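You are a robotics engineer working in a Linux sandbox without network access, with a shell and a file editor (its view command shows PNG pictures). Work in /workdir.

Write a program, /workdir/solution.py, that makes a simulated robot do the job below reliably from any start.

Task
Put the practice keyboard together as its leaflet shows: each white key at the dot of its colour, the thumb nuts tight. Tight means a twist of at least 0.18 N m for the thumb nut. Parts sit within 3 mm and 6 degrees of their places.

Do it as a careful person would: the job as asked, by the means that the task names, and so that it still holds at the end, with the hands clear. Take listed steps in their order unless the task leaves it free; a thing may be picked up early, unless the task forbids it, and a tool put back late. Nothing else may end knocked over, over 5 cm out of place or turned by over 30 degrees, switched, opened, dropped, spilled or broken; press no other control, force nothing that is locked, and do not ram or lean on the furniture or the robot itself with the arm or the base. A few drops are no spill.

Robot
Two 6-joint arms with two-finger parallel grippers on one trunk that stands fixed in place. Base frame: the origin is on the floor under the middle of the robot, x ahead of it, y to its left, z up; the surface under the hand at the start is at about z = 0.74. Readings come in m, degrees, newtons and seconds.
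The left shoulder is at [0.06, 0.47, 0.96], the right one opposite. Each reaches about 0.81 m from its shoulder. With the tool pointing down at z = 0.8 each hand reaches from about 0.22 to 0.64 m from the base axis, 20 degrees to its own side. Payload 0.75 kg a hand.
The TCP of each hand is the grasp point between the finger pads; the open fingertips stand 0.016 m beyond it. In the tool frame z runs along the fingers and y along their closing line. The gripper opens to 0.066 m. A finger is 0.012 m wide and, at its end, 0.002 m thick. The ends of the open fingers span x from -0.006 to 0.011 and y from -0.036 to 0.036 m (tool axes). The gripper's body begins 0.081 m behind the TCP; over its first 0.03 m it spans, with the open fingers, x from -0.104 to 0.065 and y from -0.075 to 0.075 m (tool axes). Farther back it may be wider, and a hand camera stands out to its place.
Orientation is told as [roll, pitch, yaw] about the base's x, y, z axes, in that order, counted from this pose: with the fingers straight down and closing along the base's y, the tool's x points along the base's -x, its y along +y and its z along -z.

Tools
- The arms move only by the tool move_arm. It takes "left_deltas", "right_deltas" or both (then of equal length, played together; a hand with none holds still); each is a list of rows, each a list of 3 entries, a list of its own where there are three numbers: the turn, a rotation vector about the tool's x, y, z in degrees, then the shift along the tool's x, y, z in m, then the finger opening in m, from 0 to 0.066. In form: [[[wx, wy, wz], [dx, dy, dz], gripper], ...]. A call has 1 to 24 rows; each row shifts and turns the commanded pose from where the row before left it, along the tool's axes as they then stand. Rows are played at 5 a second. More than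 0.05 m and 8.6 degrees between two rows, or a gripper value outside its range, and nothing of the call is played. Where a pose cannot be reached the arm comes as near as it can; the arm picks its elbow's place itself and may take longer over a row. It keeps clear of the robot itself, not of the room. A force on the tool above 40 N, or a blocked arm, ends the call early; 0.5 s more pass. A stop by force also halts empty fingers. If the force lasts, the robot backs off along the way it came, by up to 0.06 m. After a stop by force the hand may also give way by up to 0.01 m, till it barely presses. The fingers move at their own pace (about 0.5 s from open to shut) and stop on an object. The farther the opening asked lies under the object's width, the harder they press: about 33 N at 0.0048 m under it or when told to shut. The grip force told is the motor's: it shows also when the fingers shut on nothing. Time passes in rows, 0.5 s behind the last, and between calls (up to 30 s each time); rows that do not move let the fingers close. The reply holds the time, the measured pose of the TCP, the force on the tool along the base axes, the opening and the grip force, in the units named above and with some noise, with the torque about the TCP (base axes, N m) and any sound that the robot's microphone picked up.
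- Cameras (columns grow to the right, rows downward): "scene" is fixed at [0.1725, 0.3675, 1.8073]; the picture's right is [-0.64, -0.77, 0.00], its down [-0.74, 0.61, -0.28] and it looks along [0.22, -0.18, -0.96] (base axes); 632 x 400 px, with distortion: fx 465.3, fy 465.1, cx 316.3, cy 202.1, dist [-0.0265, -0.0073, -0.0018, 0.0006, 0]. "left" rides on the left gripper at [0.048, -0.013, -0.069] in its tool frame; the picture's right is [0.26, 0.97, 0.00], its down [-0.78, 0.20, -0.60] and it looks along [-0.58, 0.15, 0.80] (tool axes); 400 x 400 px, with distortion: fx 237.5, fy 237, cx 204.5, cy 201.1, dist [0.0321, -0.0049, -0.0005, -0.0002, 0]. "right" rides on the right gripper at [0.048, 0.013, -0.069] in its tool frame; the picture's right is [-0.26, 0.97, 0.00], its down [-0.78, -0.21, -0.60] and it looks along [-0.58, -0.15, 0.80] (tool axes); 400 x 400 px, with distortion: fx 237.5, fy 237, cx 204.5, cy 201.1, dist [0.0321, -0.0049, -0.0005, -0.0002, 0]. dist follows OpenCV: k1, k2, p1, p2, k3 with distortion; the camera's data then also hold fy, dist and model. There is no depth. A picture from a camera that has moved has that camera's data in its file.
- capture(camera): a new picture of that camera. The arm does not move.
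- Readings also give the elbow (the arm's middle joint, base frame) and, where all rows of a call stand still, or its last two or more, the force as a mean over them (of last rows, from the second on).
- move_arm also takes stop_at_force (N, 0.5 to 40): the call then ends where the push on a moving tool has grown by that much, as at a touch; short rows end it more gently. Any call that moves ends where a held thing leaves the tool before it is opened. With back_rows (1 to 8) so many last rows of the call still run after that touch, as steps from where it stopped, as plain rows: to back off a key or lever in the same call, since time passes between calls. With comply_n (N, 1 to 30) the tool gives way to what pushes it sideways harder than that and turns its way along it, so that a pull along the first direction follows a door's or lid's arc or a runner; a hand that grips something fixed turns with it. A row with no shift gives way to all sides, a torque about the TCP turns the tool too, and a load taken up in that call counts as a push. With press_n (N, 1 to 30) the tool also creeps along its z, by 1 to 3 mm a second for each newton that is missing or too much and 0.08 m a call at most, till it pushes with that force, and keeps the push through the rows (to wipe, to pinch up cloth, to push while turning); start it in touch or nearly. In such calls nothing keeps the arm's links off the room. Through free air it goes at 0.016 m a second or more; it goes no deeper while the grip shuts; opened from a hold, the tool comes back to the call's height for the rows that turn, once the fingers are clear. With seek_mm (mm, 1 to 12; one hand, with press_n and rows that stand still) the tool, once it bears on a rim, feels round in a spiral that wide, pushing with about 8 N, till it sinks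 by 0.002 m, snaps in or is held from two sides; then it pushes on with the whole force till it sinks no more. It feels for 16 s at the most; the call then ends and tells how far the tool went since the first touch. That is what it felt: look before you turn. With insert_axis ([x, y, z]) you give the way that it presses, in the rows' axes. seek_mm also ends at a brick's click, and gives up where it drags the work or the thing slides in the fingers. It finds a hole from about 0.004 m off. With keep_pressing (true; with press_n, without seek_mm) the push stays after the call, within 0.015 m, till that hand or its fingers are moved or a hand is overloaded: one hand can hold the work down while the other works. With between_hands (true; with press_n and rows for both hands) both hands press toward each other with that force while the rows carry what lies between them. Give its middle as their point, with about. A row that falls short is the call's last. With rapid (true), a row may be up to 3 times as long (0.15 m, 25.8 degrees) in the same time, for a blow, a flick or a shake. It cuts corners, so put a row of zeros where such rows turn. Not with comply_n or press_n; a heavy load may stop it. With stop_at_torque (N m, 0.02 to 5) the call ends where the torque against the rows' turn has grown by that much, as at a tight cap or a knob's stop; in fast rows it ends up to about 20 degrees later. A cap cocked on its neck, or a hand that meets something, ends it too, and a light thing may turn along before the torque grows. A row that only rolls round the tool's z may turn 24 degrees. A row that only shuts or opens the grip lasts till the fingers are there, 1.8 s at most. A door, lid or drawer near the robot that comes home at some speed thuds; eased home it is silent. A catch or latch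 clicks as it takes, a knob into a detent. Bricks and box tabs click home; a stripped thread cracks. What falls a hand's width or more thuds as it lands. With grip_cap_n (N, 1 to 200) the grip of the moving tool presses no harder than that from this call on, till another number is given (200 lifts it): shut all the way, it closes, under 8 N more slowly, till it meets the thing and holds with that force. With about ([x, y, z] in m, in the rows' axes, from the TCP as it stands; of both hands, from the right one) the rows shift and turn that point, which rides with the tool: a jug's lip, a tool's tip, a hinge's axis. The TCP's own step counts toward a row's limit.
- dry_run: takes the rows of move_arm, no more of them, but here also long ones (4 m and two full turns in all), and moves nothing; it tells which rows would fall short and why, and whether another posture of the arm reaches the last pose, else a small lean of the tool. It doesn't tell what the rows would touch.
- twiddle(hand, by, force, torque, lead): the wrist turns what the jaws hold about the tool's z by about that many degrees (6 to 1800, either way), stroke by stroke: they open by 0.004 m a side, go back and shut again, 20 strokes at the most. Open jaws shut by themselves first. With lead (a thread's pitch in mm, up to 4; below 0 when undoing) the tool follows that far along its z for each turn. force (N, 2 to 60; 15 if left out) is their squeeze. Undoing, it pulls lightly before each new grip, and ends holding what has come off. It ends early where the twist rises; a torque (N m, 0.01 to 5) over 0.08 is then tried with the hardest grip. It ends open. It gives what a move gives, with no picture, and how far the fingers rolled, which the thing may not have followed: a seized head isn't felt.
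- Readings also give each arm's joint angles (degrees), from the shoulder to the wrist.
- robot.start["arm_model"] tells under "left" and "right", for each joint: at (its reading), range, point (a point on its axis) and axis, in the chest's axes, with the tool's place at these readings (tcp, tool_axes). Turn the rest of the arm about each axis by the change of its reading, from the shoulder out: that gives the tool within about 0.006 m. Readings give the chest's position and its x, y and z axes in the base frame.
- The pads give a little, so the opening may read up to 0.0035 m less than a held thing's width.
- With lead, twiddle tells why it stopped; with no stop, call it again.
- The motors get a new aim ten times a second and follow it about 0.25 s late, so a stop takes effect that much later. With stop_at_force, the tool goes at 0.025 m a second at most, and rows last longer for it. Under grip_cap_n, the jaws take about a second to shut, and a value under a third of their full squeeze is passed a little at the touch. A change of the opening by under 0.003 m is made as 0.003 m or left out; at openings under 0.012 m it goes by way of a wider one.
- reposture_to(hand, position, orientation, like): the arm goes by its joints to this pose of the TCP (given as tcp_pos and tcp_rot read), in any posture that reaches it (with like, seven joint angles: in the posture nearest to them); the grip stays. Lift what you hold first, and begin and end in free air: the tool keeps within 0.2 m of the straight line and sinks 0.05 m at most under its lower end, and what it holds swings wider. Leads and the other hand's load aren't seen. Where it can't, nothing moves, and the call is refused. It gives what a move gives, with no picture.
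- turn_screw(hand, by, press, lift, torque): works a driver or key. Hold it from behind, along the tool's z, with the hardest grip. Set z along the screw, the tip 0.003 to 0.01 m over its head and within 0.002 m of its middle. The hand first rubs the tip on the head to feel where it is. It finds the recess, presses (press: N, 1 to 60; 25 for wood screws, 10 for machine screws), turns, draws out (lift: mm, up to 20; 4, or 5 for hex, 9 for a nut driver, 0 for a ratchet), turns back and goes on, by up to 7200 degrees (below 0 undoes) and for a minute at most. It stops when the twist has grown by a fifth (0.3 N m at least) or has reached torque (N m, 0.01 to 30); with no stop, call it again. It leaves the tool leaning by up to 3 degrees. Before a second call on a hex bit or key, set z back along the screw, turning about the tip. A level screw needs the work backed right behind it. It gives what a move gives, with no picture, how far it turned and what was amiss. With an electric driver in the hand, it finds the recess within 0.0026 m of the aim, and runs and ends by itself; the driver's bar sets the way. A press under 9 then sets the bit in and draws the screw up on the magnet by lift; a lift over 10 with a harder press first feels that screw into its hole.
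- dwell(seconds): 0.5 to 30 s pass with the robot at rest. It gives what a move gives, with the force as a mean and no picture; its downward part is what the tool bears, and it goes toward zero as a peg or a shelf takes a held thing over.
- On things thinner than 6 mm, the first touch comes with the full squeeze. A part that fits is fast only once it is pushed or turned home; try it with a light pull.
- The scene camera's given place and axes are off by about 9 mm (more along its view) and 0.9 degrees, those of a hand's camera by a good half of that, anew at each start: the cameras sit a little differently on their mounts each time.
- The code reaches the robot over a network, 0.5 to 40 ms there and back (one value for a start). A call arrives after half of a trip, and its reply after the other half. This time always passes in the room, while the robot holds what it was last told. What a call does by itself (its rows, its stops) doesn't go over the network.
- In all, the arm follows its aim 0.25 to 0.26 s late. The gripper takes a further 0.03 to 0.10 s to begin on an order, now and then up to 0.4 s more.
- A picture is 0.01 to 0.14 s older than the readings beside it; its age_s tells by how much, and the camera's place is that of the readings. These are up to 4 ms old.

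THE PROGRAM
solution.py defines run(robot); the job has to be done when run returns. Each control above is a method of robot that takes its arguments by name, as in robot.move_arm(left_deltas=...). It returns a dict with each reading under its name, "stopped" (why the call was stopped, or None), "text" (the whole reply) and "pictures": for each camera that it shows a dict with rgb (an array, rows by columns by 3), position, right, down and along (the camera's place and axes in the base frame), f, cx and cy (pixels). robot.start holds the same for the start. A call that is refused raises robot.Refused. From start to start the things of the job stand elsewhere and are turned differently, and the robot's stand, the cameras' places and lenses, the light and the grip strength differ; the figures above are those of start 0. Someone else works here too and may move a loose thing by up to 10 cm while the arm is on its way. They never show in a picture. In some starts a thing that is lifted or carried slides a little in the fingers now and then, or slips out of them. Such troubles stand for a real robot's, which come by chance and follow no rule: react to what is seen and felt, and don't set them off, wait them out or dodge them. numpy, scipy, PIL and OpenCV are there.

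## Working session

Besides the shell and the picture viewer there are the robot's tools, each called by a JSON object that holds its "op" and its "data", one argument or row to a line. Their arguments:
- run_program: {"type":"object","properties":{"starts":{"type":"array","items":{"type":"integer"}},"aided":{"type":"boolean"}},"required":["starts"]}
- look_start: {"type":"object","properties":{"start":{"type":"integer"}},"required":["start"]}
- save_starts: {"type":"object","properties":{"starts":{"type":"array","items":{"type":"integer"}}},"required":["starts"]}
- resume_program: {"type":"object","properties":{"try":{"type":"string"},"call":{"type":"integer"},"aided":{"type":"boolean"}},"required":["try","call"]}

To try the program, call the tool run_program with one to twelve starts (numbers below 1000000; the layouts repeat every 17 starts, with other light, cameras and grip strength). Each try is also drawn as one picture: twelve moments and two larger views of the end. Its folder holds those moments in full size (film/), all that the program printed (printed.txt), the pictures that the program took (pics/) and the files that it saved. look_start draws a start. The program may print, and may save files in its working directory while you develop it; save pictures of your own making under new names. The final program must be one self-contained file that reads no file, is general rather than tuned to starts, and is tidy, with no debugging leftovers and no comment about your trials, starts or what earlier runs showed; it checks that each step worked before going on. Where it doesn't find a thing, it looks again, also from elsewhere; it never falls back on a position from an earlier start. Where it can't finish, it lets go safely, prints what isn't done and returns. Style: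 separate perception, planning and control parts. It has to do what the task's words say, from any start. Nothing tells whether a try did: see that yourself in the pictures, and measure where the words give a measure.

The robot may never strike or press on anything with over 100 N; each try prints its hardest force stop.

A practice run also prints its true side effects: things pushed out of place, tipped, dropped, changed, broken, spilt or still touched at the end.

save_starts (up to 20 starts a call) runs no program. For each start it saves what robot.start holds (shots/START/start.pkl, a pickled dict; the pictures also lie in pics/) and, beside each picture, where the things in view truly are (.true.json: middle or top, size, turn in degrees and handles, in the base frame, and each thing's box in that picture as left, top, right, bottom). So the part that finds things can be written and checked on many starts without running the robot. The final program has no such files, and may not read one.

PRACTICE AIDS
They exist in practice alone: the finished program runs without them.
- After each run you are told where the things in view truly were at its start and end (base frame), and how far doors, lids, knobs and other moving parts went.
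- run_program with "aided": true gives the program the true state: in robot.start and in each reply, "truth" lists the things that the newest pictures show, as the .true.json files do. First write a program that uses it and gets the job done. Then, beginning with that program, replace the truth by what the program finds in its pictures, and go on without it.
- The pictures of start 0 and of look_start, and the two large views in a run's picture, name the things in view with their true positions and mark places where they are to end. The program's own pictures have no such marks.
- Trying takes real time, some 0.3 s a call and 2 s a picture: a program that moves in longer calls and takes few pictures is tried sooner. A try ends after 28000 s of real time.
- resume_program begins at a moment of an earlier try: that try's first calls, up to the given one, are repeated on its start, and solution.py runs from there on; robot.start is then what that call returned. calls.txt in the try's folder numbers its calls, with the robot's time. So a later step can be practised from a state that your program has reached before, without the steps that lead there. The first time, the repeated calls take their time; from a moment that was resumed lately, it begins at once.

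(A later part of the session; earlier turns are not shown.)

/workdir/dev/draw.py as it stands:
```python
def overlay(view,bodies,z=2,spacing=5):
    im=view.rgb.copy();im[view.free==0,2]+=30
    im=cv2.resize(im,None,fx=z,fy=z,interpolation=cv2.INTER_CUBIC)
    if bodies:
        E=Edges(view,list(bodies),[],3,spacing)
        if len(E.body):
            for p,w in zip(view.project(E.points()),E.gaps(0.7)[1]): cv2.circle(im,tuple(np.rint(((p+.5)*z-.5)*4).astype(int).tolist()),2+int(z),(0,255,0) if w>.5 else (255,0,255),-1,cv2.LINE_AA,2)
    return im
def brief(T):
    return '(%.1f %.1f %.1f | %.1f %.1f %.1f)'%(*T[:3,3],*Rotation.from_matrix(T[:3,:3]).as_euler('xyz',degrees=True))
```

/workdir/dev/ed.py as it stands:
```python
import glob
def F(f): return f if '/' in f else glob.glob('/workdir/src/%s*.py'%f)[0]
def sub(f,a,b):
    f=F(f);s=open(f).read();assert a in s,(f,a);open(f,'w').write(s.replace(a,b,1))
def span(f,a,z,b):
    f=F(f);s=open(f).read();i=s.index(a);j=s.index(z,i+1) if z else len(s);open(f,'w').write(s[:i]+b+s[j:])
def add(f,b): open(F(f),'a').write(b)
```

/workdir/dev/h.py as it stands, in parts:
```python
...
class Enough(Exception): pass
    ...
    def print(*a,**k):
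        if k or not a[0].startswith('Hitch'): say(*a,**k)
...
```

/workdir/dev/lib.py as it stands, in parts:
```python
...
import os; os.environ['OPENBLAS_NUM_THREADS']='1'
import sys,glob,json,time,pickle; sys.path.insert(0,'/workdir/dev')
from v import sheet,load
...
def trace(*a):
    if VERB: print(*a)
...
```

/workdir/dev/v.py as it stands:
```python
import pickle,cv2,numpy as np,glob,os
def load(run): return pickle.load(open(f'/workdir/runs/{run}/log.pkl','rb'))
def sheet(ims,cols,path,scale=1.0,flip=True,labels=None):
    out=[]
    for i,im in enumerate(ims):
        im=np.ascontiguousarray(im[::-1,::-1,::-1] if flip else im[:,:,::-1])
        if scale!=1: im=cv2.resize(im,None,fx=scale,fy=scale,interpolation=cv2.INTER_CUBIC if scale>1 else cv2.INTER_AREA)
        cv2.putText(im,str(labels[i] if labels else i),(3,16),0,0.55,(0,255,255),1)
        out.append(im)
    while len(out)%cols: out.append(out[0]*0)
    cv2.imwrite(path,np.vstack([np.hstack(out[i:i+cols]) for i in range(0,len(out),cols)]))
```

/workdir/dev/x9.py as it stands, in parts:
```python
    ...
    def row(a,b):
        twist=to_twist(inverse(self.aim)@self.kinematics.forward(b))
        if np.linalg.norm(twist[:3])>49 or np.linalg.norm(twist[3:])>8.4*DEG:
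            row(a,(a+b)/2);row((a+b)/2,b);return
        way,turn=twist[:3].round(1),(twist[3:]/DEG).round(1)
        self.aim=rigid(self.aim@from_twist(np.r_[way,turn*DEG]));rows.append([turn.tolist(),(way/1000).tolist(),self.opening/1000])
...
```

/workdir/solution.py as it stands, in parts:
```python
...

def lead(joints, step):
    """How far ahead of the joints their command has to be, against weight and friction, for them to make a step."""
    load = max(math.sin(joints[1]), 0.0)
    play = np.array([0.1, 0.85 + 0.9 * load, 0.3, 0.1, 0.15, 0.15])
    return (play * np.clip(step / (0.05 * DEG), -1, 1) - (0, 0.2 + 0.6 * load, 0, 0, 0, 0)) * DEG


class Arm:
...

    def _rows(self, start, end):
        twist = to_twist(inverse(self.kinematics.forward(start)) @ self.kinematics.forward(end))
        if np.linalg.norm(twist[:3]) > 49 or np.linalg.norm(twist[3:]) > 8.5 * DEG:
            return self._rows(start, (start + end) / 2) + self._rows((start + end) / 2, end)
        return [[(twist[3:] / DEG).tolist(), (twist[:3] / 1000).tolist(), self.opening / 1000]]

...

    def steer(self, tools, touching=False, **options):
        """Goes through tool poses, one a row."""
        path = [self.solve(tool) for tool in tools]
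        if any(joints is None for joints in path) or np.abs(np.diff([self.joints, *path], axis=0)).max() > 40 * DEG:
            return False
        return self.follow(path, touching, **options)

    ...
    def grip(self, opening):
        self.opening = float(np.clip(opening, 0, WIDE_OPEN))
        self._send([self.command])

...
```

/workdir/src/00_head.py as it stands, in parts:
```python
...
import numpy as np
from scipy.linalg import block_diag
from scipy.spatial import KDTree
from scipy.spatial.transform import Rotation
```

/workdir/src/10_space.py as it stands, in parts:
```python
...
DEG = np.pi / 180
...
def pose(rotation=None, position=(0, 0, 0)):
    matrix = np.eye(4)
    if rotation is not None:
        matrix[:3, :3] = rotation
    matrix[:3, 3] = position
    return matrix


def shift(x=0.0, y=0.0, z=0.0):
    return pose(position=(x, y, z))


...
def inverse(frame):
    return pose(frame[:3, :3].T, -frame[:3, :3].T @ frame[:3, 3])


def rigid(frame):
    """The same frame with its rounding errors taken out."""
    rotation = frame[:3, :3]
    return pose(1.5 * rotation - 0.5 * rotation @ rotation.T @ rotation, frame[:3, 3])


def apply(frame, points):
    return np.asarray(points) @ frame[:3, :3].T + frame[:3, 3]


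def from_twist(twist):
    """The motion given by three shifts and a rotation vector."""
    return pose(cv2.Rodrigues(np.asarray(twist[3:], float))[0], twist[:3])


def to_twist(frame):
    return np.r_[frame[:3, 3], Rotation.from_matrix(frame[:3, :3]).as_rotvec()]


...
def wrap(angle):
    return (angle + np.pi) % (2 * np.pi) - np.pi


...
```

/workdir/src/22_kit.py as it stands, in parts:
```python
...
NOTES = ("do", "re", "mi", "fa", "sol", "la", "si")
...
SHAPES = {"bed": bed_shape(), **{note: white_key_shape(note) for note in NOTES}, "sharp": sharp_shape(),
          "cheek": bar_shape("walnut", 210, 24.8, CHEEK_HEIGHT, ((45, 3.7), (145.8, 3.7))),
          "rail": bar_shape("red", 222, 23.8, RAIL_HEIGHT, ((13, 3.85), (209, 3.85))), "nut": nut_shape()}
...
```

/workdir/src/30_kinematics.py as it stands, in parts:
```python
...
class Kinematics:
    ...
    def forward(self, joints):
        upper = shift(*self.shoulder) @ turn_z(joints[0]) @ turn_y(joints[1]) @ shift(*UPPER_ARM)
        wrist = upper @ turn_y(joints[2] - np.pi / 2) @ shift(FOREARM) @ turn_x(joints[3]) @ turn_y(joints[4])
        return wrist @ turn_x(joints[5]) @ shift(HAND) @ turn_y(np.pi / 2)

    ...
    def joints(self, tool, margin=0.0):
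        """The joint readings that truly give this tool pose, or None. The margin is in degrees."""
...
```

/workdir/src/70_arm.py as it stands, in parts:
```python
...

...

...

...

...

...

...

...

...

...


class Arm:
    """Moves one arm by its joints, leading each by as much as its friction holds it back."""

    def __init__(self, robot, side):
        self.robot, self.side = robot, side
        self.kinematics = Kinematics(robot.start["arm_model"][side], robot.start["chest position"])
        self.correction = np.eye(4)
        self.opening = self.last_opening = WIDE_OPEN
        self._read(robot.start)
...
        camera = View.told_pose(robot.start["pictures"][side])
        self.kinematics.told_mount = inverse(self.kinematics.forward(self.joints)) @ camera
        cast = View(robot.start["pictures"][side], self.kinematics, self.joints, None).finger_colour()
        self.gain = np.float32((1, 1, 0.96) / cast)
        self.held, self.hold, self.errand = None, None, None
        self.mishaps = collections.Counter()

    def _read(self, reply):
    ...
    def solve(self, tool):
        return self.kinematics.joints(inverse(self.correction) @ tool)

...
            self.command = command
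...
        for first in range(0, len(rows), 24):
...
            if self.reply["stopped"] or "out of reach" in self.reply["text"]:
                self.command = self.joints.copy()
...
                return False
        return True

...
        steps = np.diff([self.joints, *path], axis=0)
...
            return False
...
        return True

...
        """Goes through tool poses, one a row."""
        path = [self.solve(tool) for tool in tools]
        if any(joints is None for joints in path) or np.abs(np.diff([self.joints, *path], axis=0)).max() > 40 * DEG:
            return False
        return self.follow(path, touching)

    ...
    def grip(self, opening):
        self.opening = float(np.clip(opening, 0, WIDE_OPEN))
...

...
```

```bash
cd /workdir && cat > /tmp/e1.py <<'E'
import sys;sys.path.insert(0,'/workdir/dev')
from ed import *
span('70','def lead(joints, step):','class Arm:','''class Servo:
    """Keeps track of the aim that an arm's motors follow, and learns how far the joints lag behind it."""

    # A joint's usual lag in degrees: by the arm's weight, by friction, by friction under that weight, and by a load.
    USUAL = np.array([(0, 0.16, 0, 0), (-1.51, 0.33, 0.85, -0.15), (-0.26, 0.36, 0, -0.1),
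                      (-0.39, 0.14, 0, 0), (-0.16, 0.2, 0, 0), (0, 0.18, 0, 0)])
    SCATTER = np.array([0.07, 0.22, 0.35, 0.14, 0.28, 0.19])
    AIM_SPREAD = np.array([8, 8, 8, DEG, DEG, DEG])

    def __init__(self, kinematics, joints):
        self.kinematics, self.weights = kinematics, self.USUAL.copy()
        self.doubt = np.diag(np.r_[np.zeros(6), 0.05 + 0.1 * np.abs(self.USUAL).ravel()] ** 2)
        self.aim = self.pivot = None
        self.restart(kinematics.forward(joints))

    def restart(self, aim):
        """Takes the aim to be about at this pose."""
        self.aim, self.pivot = aim, shift(*aim[:3, 3])
        self.doubt = block_diag(np.diag(self.AIM_SPREAD ** 2), self.doubt[6:, 6:])

    def rows(self, start, end):
        """Turns and shifts, as finely as the robot takes them, that bring the aim from one posture to another."""
        twist = to_twist(inverse(self.aim) @ self.kinematics.forward(end))
        if np.linalg.norm(twist[:3]) > 49 or np.linalg.norm(twist[3:]) > 8.4 * DEG:
            return self.rows(start, (start + end) / 2) + self.rows((start + end) / 2, end)
        way, turn = twist[:3].round(1), (twist[3:] / DEG).round(1)
        self.aim = rigid(self.aim @ from_twist(np.r_[way, turn * DEG]))
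        return [[turn.tolist(), (way / 1000).tolist()]]

    def _nudged(self, joints):
        return [self.kinematics.forward(joints + nudge) for nudge in 1e-3 * np.eye(6)]

    def _causes(self, joints, step, load):
        heights = [apply(tool, (0, 0, -100))[2] for tool in [self.kinematics.forward(joints)] + self._nudged(joints)]
        levers = (heights[0] - heights[1:]) / (1, 0.5, 0.3, 0.1, 0.1, 1)
        way = np.clip(step / (0.05 * DEG), -1, 1)
        return np.column_stack([levers, way, way * np.abs(levers), load * levers])

    def lead(self, joints, step, load):
        """How far ahead of the joints the aim has to be for them to make a step."""
        return (self._causes(joints, step, load) * self.weights).sum(1) * DEG

    def learn(self, joints, step, load, miss):
        """A Kalman update of the aim and of the lags, from how far a free move fell short of some joint angles."""
        back = inverse(self.kinematics.forward(joints)) @ self.pivot
        jacobian = np.column_stack([to_twist(inverse(self.pivot) @ tool @ back) for tool in self._nudged(joints)]) * 1e3
        design = np.hstack([np.linalg.pinv(jacobian) / DEG, block_diag(*self._causes(joints, step, load))])
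        spread = design @ self.doubt @ design.T + np.diag(self.SCATTER ** 2)
        gain, bound = np.linalg.solve(spread, design @ self.doubt).T, 2.5 * np.sqrt(spread.diagonal())
        change = gain @ np.clip(miss / DEG, -bound, bound)
        self.doubt -= gain @ spread @ gain.T
        self.doubt[:6, :6] += np.diag((self.AIM_SPREAD / 100) ** 2)
        self.weights += change[6:].reshape(self.weights.shape)
        self.aim = self.pivot @ from_twist(-change[:6]) @ inverse(self.pivot) @ self.aim


''')
sub('00','from scipy.spatial import KDTree','from scipy.linalg import block_diag\nfrom scipy.spatial import KDTree')
sub('70','        self.command = self.joints.copy()\n        camera','        self.command, self.servo = self.joints.copy(), Servo(self.kinematics, self.joints)\n        camera')
span('70','    def _rows(self, start, end):','    def steer(','''    def _send(self, commands):
        moves = [[[0, 0, 0], [0, 0, 0]]] * (self.opening != self.last_opening or not commands)
        for command in commands:
            moves += self.servo.rows(self.command, command)
            self.command = command
        rows, self.last_opening = [move + [self.opening / 1000] for move in moves], self.opening
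        for first in range(0, len(rows), 24):
            self._read(self.robot.move_arm(**{self.side + "_deltas": rows[first:first + 24]}))
            if self.reply["stopped"] or "out of reach" in self.reply["text"]:
                self.command = self.joints.copy()
                self.servo.restart(self.kinematics.forward(self.joints))
                return False
        return True

    def follow(self, path, touching=False):
        """Goes through joint readings, one a row. Returns whether nothing stopped it."""
        load = np.prod(self.held.shape.size) / np.prod(SHAPES["cheek"].size) if self.held else 0.0
        steps = np.diff([self.joints, *path], axis=0)
        leads = np.array([self.servo.lead(joints, step, load) for joints, step in zip(path, steps)])
        if not self._send([self.joints + leads[0]] + list(path + leads)):
            return False
        if not touching and self.joints[4] > 12 * DEG:
            self.servo.learn(path[-1], steps[-1], load, wrap(path[-1] - self.joints))
        return True

''')
sub('70','def steer(self, tools, touching=False, **options):','def steer(self, tools, touching=False):')
sub('70','self.follow(path, touching, **options)','self.follow(path, touching)')
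sub('70','self._send([self.command])','self._send([])')
E
python3 /tmp/e1.py
cd dev; cat > m10.py <<'E'
from lib import *
import re
def moves(r):
    o=[]
    with open(r+'/moves.pkl','rb') as f:
        while True:
            try:o.append(pickle.load(f))
            except EOFError: return o
R=collections.defaultdict(list);G=[]
for r in sorted(glob.glob('/workdir/runs/028_start*')):
    if not os.path.isdir(r): continue
    M=moves(r)
    for a,b in zip(M,M[1:]):
        if b[4] and not a[4] and b[2]: R['key' if b[4] in NOTES else b[4]].append((b[7]-b[9])/DEG)
        if not b[4] and not a[4] and b[2] and not b[3] and (b[7]-b[6])[1]<0 and (a[7]-a[6])[1]>0 and b[10]<8: R['none'].append((b[7]-b[9])/DEG)
    T={int(l.split()[0]):l for l in open(r+'/moves.txt')}
    for l in open(r+'/trace.txt'):
        if ' gripped ' in l:
            n=int(l.split()[0]);m=np.array(re.search(r'\[(.*?)\]',l)[1].split(),float)
            if n-1 in T: m0=np.array(re.search(r'miss \[(.*?)\]',T[n-1])[1].split(),float);G.append(np.r_[m0,m])
for k,v in R.items(): print(k,len(v),np.median(v,0),np.std(v,0))
G=np.array(G);print(G.std(0),(G[:,3:]-G[:,:3]).mean(0),(G[:,3:]-G[:,:3]).std(0))
E
python3 m10.py; cat ../runs/028_start*/trace.txt | grep -E " load [a-z]" | awk '{k=$4; if(k~/^(do|re|mi|fa|sol|la|si)$/)k="key"; b=int($5*20)/20; c[k" "b]++} END{for(x in c) print x,c[x]}' | sort | awk '{s[$1]=s[$1]" "$2":"$3} END{for(k in s) print k,s[k]}'
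```

```text
none 123 [-0.    0.24  0.03 -0.04  0.08  0.06] [0.12 0.32 0.4  0.87 0.29 0.87]
key 60 [-0.01  0.09 -0.07 -0.39  0.08  0.37] [0.13 0.24 0.3  1.1  0.35 1.09]
sharp 22 [-0.03  0.22 -0.16  0.13  0.16 -0.19] [0.1  0.29 0.26 0.89 0.29 0.92]
cheek 6 [-0.06  0.18 -0.49  0.33  0.37 -0.27] [0.06 0.25 0.31 0.95 0.24 1.05]
rail 6 [-0.03  0.08 -0.    0.24  0.09 -0.45] [0.54 0.45 0.15 0.66 0.43 0.72]
nut 2 [-0.06  0.15  0.08 -0.4   0.12  0.33] [0.09 0.44 0.08 0.11 0.06 0.29]
[0.61 0.52 0.9  0.73 0.7  1.21] [-0.17  0.16  0.1 ] [0.64 0.51 0.52]
nut  0.85:9 0.9:1
key  0.35:1 0.4:11 0.45:4 0.5:3 0.6:1 0.65:9 0.7:13 0.75:42 0.8:56 0.85:98 0.9:57 0.95:10
rail  0.35:2 0.5:1 0.65:6 0.7:6 0.75:5 0.8:1 0.85:3 0.9:11
cheek  0.75:1 0.8:1 0.85:6 0.9:17 0.95:1
sharp  0.7:1 0.75:15 0.8:32 0.85:44 0.9:27
```

```bash
cd /workdir && cat src/15_looks.py src/40_fit.py
```

```text
# ======================================================================
# The kit: what each part looks like and where it belongs
# ======================================================================

# Each material's log brightness, red over green and blue over green when it faces up, then the spread of the three.
LOOKS = {
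    "anything": (4.50, -0.03, -0.03, 0.80, 0.30, 0.30),
    "mat": (4.30, -0.18, 0.08, 0.50, 0.07, 0.06),
    "walnut": (4.36, 0.28, -0.20, 0.30, 0.09, 0.08),
    "maple": (5.10, 0.17, -0.33, 0.25, 0.07, 0.09),
    "white": (5.42, -0.01, -0.03, 0.20, 0.05, 0.06),
    "black": (3.90, -0.03, 0.00, 0.35, 0.05, 0.05),
    "steel": (4.90, 0.02, -0.03, 0.50, 0.08, 0.07),
    "hole": (3.30, 0.24, -0.30, 0.55, 0.22, 0.25),
    "bore": (3.30, 0.35, -0.55, 0.50, 0.40, 0.30),
    "felt": (4.55, -0.41, -0.43, 0.30, 0.13, 0.13),
    "crimson": (4.15, 0.85, 0.04, 0.30, 0.18, 0.08),
    "red": (4.55, 0.72, -0.04, 0.35, 0.20, 0.08),
    "brass": (4.65, 0.16, -0.78, 0.40, 0.09, 0.20),
    "lead": (4.76, -0.03, 0.03, 0.30, 0.07, 0.09),
    "do": (4.65, 0.85, -0.03, 0.30, 0.20, 0.09),
    "re": (4.85, 0.50, -0.62, 0.30, 0.11, 0.18),
    "mi": (4.98, 0.16, -0.90, 0.30, 0.08, 0.25),
    "fa": (4.58, -0.48, -0.42, 0.30, 0.15, 0.13),
    "sol": (4.66, -0.70, 0.01, 0.30, 0.20, 0.08),
    "la": (4.56, -0.36, 0.48, 0.30, 0.12, 0.15),
    "si": (4.62, 0.33, 0.50, 0.30, 0.12, 0.15),
}
MATERIAL = {name: index for index, name in enumerate(LOOKS)}
BOX, ROD, BALL = range(3)

SHINY = (MATERIAL["steel"], MATERIAL["brass"])
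# ======================================================================
# Perception: fitting known shapes to the edges in a picture
# ======================================================================

TINT_MEAN = np.array([look[:3] for look in LOOKS.values()])
TINT_SPREAD = np.array([look[3:] for look in LOOKS.values()])


def tint(rgb):
    """Log brightness, red over green and blue over green."""
    logs = np.log(rgb + np.float32(8))
    red, green, blue = logs[..., 0], logs[..., 1], logs[..., 2]
    return np.stack([(red + green + blue) / 3, red - green, blue - green], -1)


def expected_tint(material, shade):
    """The mean and the spread of a material's tint; shade runs from 0 (facing up) to 1 (facing sideways)."""
    shade = shade[..., None] * (1, 0, 0)
    darker = np.where(material == MATERIAL["walnut"], 0.25, 0.7)[..., None]
    return TINT_MEAN[material] - darker * shade, TINT_SPREAD[material] + 0.15 * shade


def tint_misfit(tints, material, shade):
    """How far tints are from a material's, in squared spreads. Glare and over-exposure wash a colour out."""
    mean, spread = (np.float32(value) for value in expected_tint(material, shade))
    excess = tints[..., :1] - mean[..., :1]
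    chroma = tints[..., 1:] - mean[..., 1:] * np.exp(-np.maximum(excess, 0))
    return (excess[..., 0] / spread[..., 0]) ** 2 + ((chroma / spread[..., 1:]) ** 2).sum(-1)


class View:
    """One picture, the place of its camera and the pixels that the fingers leave free."""

    def __init__(self, picture, kinematics, joints, gain):
        self.rgb, self.gain = np.ascontiguousarray(picture["rgb"], np.uint8), gain
        self.kinematics, self.joints = kinematics, joints
        self.focal = np.array([picture["f"], picture.get("fy", picture["f"])], float)
        self.centre = np.array([picture["cx"], picture["cy"]], float)
        self.distortion = np.array(picture.get("dist", np.zeros(5)), float)
        self.pose = kinematics.camera(joints)
        self.free = np.ones(self.rgb.shape[:2], np.uint8)

    @staticmethod
    def told_pose(picture):
        axes = np.column_stack([picture["right"], picture["down"], picture["along"]])
        return pose(Rotation.from_matrix(axes).as_matrix(), 1000 * np.asarray(picture["position"]))

    def project(self, points):
        local = apply(inverse(self.pose), points)
        depth = np.maximum(local[..., 2], 1e-3 + np.hypot(local[..., 0], local[..., 1]) / 6)
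        x, y = local[..., 0] / depth, local[..., 1] / depth
        k1, k2, p1, p2, _ = self.distortion
        r2 = np.minimum(x * x + y * y, 2.0)
        gain = 1 + k1 * r2 + k2 * r2 * r2
        bent = [x * gain + 2 * p1 * x * y + p2 * (r2 + 2 * x * x), y * gain + p1 * (r2 + 2 * y * y) + 2 * p2 * x * y]
        return np.stack(bent, -1) * self.focal + self.centre

    def rays(self, pixels):
        flat = (np.asarray(pixels, float).reshape(-1, 1, 2) - self.centre) / self.focal
        flat = cv2.undistortPoints(flat, np.eye(3), self.distortion)[:, 0]
        return unit(np.c_[flat, np.ones(len(flat))]) @ self.pose[:3, :3].T

    def shows(self, pixels):
        height, width = self.free.shape
        u, v = np.rint(pixels[..., 0]).astype(int), np.rint(pixels[..., 1]).astype(int)
        inside = (u > 1) & (v > 1) & (u < width - 2) & (v < height - 2)
        return inside & (self.free[np.clip(v, 0, height - 1), np.clip(u, 0, width - 1)] > 0)

    def colours(self, pixels):
        """Colours at a two-dimensional array of pixel places."""
        found = cv2.remap(self.rgb, pixels.astype(np.float32), None, cv2.INTER_LINEAR, borderMode=cv2.BORDER_REPLICATE)
        return found * self.gain

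    def blank(self, mask, points, border):
        """Clears, in a mask of this picture, whatever the hull of these points covers."""
        points = points[apply(inverse(self.pose), points)[:, 2] > 1]
        if len(points) > 2:
            hull = cv2.convexHull(np.rint(self.project(points)).astype(np.int32))
            cv2.fillConvexPoly(mask, hull, 0)
            cv2.polylines(mask, [hull], True, 0, 2 * border + 1)

    def hide_fingers(self, opening, border=4):
        tool = self.pose @ inverse(self.kinematics.mount)
        self.free[:] = 1
        for side, span in itertools.product((-1, 1), ((15, 0), (0, -48), (-48, -80))):
            corners = np.array([c for z in np.linspace(*span, 16) for c in itertools.product(*finger_slice(z, opening, side))])
            inner = np.abs(corners[:, 1]) < opening / 2 + 2
            corners[:, 1] += side * inner * np.maximum(5 - corners[:, 2], 0) * np.where(corners[:, 0] > 0, 0.13, 0.04)
            self.blank(self.free, apply(tool, corners), border)

    def finger_colour(self):
        """The grey fingers' colour, relative to its green: the camera's colour cast."""
        self.hide_fingers(WIDE_OPEN, 0)
        inside = cv2.erode(1 - self.free, np.ones((15, 15), np.uint8)) > 0
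        colours = cv2.blur(self.rgb.astype(np.float32), (5, 5))[inside] + 0.5
        colours = colours[colours[:, 1] <= np.percentile(colours[:, 1], 75)]
        return np.median(colours / colours[:, 1:2], 0)


def first_hits(view, bodies, pixels):
    """What should be seen at these pixels: distance, shade, body (-1 for none), solid, face and material."""
    rays = view.rays(pixels)
    distance, shade = np.full(len(rays), np.inf), np.zeros(len(rays))
    found = np.tile([-1, -1, -1, MATERIAL["anything"]], (len(rays), 1))
    for index, body in enumerate(bodies):
        reach, solid, face = body.shape.cast(apply(inverse(body.pose), view.pose[:3, 3]), rays @ body.pose[:3, :3])
        nearer = reach < distance
        if nearer.any():
            solid, face = solid[nearer], face[nearer]
            distance[nearer], shade[nearer] = reach[nearer], 1 - np.abs(body.pose[2, face])
            found[nearer] = np.c_[np.full(len(solid), index), solid, face, body.shape.material[solid]]
    return (distance, shade, *found.T)


class Edges:
    """The outline points of some bodies that a view should show, and the colour steps found near each."""

    def __init__(self, view, bodies, others, reach, spacing=5.0):
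        self.view, self.bodies = view, bodies
        columns = zip(*(self._outline(index, spacing) for index in range(len(bodies))))
        self.body, self.solid, self.line, self.local, self.pixel, self.normal = map(np.concatenate, columns)
        self.offset = self.merit = np.zeros((0, 1))
        if len(self.body):
            self._keep_visible(bodies + others)
        if len(self.body):
            self._find_steps(reach)
            # The points of one straight edge err together, so a long edge counts little more than a short one.
            bearing = np.int64(np.arctan2(*self.normal.T) % (2 * np.pi) / (np.pi / 2))
            _, edge, length = np.unique(np.c_[self.body, self.line, bearing] @ (10 ** 6, 5, 1), False, True, True)
            self.weight = 1.5 / (1 + length[edge] / 4)

    def _outline(self, index, spacing):
        body, view = self.bodies[index], self.view
        shape, eye = body.shape, apply(inverse(body.pose), view.pose[:3, 3])
        local, limb = shape.edge_point.copy(), shape.edge_radius != 0
        local[limb] += shape.edge_radius[limb, None] * unit(np.cross(shape.edge_step[limb], local[limb] - eye))
        pixel = view.project(apply(body.pose, local))
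        along = view.project(apply(body.pose, local + 0.1 * shape.edge_step)) - pixel
        stride = np.clip(np.rint(0.1 * spacing / (np.linalg.norm(along, axis=1) + 1e-6)), 1, 99).astype(int)
        keep = view.shows(pixel) & (shape.edge_rank % stride == 0)
        normal = unit(along[keep]) @ np.array([[0.0, 1.0], [-1.0, 0.0]])
        return np.full(keep.sum(), index), shape.edge_solid[keep], shape.edge_line[keep], local[keep], pixel[keep], normal

    def points(self):
        frames = np.array([body.pose for body in self.bodies])[self.body]
        return np.einsum("nij,nj->ni", frames[:, :3, :3], self.local) + frames[:, :3, 3]

    def _keep_visible(self, bodies):
        depth = np.linalg.norm(self.points() - self.view.pose[:3, 3], axis=1)
        probes = np.concatenate([self.pixel - 0.8 * self.normal, self.pixel + 0.8 * self.normal])
        hits = first_hits(self.view, bodies, probes)
        distance, shade, body, solid, face, material = (column.reshape(2, -1) for column in hits)
        close = np.abs(distance - depth) < 0.6 + 0.012 * depth
        own = (body == self.body) & (solid == self.solid)
        hidden = (distance < depth) & ~close & ~own
        distinct = (material[0] != material[1]) | ((face[0] != face[1]) & ~np.isin(material[0], SHINY))
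        inside = body == self.body
        keep = (own & (close | ~inside[::-1])).any(0) & ~hidden.any(0) & distinct
        # A crease right beside the silhouette can't be told from it.
        crease = np.flatnonzero(keep & inside.all(0) & (face[0] != face[1]))
        if len(crease):
            probes = np.concatenate([self.pixel[crease] + k * self.normal[crease] for k in (-3.5, 3.5)])
            keep[crease] = (first_hits(self.view, self.bodies, probes)[2].reshape(2, -1) == self.body[crease]).all(0)
        self.sides, self.shades = material.T, shade.T
        for name in ("body", "solid", "line", "local", "pixel", "normal", "sides", "shades"):
            setattr(self, name, getattr(self, name)[keep])

    def _find_steps(self, reach, count=4):
        """Keeps the likeliest colour steps across each outline point: their offsets and how well they fit."""
        offsets = np.arange(-reach - 2, reach + 2.1, 0.5)
        line = self.pixel[:, None] + offsets[:, None] * self.normal[:, None]
        along = self.normal[:, None, ::-1] * (1, -1)
        profile = sum(self.view.colours(line + k * along) for k in (-1.2, 0, 1.2)) / 3
        slope = np.linalg.norm(profile[:, 5:-1] + profile[:, 4:-2] - profile[:, 2:-4] - profile[:, 1:-5], axis=2)
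        before, here, after = slope[:, :-2], slope[:, 1:-1], slope[:, 2:]
        peak = (here > before) & (here >= after) & self.view.shows(line[:, 4:-4])
        place = offsets[4:-4] + 0.25 * (after - before) / np.maximum(2 * here - before - after, 1e-6)
        tints = tint(profile)
        first, second = tints[:, 1:-7], tints[:, 7:-1]
        mean, spread = expected_tint(self.sides[:, :, None], self.shades[:, :, None])
        spread = spread + (0.15, 0.04, 0.05)
        blur = 0.25 * np.abs(second - first)
        misfit = (((first - mean[:, 0]) / (spread[:, 0] + blur)) ** 2
                  + ((second - mean[:, 1]) / (spread[:, 1] + blur)) ** 2).sum(2)
        wanted = mean[:, 1] - mean[:, 0]
        leeway = 0.6 * np.hypot(spread[:, 0], spread[:, 1]) + 0.2 * np.abs(wanted)
        misfit += (((second - first - 0.8 * wanted) / leeway) ** 2).sum(2)
        merit = peak * here ** 2 / (here ** 2 + 14.0 ** 2) / (1 + (misfit / 9) ** 3)
        best = np.argsort(-merit, axis=1)[:, :count]
        self.offset, self.merit = np.take_along_axis(place, best, 1), np.take_along_axis(merit, best, 1)
        self.offset[self.merit == 0] = 0

    def gaps(self, width):
        """How far each point is from the steps near it, and the belief that one of them is its own."""
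        moved = ((self.view.project(self.points()) - self.pixel) * self.normal).sum(1)
        gap = self.offset - moved[:, None]
        weight = self.merit * np.exp(-0.5 * (gap / width) ** 2)
        total = weight.sum(1)
        return (weight * gap).sum(1) / (total + 1e-12), total / (total + 0.08)

    def gradients(self):
        """The change of each point's offset in pixels per millimetre that it moves."""
        local = apply(inverse(self.view.pose), self.points())
        flat = self.normal * self.view.focal / local[:, 2:]
        return np.c_[flat, -(flat * local[:, :2]).sum(1) / local[:, 2]] @ self.view.pose[:3, :3].T


class Freedom:
    """Lets things (bodies or views) move together, by about `spread` (mm, degrees) along a frame's axes."""

    def __init__(self, members, frame, spread):
        self.members, self.frame = members, frame.copy()
        self.spread = np.array(spread, float) * (1, 1, 1, DEG, DEG, DEG)
        self.moved, self.doubt = np.zeros(6), self.spread.copy()

    def slopes(self, edges, points, gradients):
        sign = np.array([(body in self.members) - (edges.view in self.members) for body in edges.bodies])[edges.body]
        if not sign.any():
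            return None
        pull = gradients @ self.frame[:3, :3] * sign[:, None]
        return np.c_[pull, np.cross(apply(inverse(self.frame), points), pull)]

    def move(self, twist):
        self.moved += twist
        motion = self.frame @ from_twist(twist) @ inverse(self.frame)
        for member in self.members:
            member.pose = rigid(motion @ member.pose)


def slack(view, distance=1.2, angle=0.35):
    """The freedom of a hand's camera to be a little off the place that its arm's joints give."""
    freedom = Freedom([view], view.kinematics.camera(view.joints), [distance] * 3 + [angle] * 3)
    freedom.moved = to_twist(inverse(freedom.frame) @ view.pose)
    return freedom


def resting(parts, distance, angle, lift=0.3, tilt=0.15):
    """The freedom of things to slide on what they lie on, and to sit a little higher or askew."""
    first = parts[0]
    frame = shift(*first.middle) @ turn_z(heading(first.pose))
    length, width, _ = first.shape.size
    return Freedom(parts, frame, (distance, distance, lift, tilt * min(2.5, length / width), tilt, angle))


def in_hand(part, tool, looseness):
    """The freedom of a part to slide and swivel between the pads, which keep it in their middle and square to them."""
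    pad = tool @ shift(PAD_MIDDLE, 0, 10)
    freedom = Freedom([part], pad, (looseness, 0.8, looseness, 0.4, 2.5 * looseness, 0.7))
    held = inverse(pad) @ part.pose
    across = held[:3, np.abs(held[1, :3]).argmax()]
    across = across * np.sign(across[1])
    if across[1] > 0.99:
        middle = apply(held, (0, 0, part.shape.high[0, 2] / 2))
        freedom.moved[1::2] = middle @ across, across[2], -across[0]
    return freedom


class Calibration:
    """The freedom of an arm's errors, which move all of its views."""

    def __init__(self, kinematics, views):
        self.kinematics, self.spread, self.moved = kinematics, kinematics.ERROR_SPREAD, kinematics.errors
        self.effects = {view: self._effects(view.joints) for view in views if view.kinematics is kinematics}

    def _effects(self, joints):
        back, columns = inverse(self.kinematics.camera(joints)), []
        for nudge in 0.01 * np.eye(len(self.spread)):
            self.kinematics.errors += nudge
            columns.append(to_twist(back @ self.kinematics.camera(joints)) / 0.01)
            self.kinematics.errors -= nudge
        return np.column_stack(columns)

    def slopes(self, edges, points, gradients):
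        if edges.view not in self.effects:
            return None
        return slack(edges.view).slopes(edges, points, gradients) @ self.effects[edges.view]

    def move(self, step):
        offsets = {view: inverse(self.kinematics.camera(view.joints)) @ view.pose for view in self.effects}
        self.kinematics.errors += step
        for view, offset in offsets.items():
            view.pose = rigid(self.kinematics.camera(view.joints) @ offset)


def improve(outlines, freedoms, width):
    """One Gauss-Newton step of all freedoms toward the colour steps."""
    stiffness = 1 / np.concatenate([freedom.spread for freedom in freedoms]) ** 2
    columns = np.split(np.arange(len(stiffness)), np.cumsum([len(freedom.spread) for freedom in freedoms])[:-1])
    matrix, pull = np.diag(stiffness), -stiffness * np.concatenate([freedom.moved for freedom in freedoms])
    for edges in outlines:
        gap, belief = edges.gaps(width)
        points, gradients = edges.points(), edges.gradients()
        blocks = [(own, freedom.slopes(edges, points, gradients)) for own, freedom in zip(columns, freedoms)]
        blocks = [block for block in blocks if block[1] is not None]
        if blocks:
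            used, slopes = (np.hstack(column) for column in zip(*blocks))
            weighted = slopes.T * (belief * edges.weight / (1.5 * width) ** 2)
            matrix[np.ix_(used, used)] += weighted @ slopes
            pull[used] += weighted @ gap
    doubt = np.linalg.inv(matrix)
    for own, freedom in zip(columns, freedoms):
        freedom.move(doubt[own] @ pull)
        freedom.doubt = np.sqrt(doubt[own, own])


Support = collections.namedtuple("Support", "share count")


def fit_edges(views, bodies, freedoms, others=(), reaches=(8, 3), spacing=5.0):
    """Moves things so that their outlines meet the pictures' edges; `others` only hide what is behind them.

    Returns for each body the share of its visible outline that was found, and that outline's number of points.
    """
    outlines = []
    for reach in reaches:
        outlines = [Edges(view, list(bodies), list(others), reach, spacing) for view in views]
        outlines = [edges for edges in outlines if len(edges.body)]
        if outlines and freedoms:
            for width in np.geomspace(reach / 2, max(0.6, reach / 8), 5):
                improve(outlines, freedoms, width)
    counts, found = np.zeros(len(bodies), int), np.zeros(len(bodies))
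    for edges in outlines:
        counts += np.bincount(edges.body, minlength=len(bodies))
        found += np.bincount(edges.body, edges.gaps(0.7)[1], len(bodies))
    return {body: Support(found[k] / max(counts[k], 1), counts[k]) for k, body in enumerate(bodies)}
```

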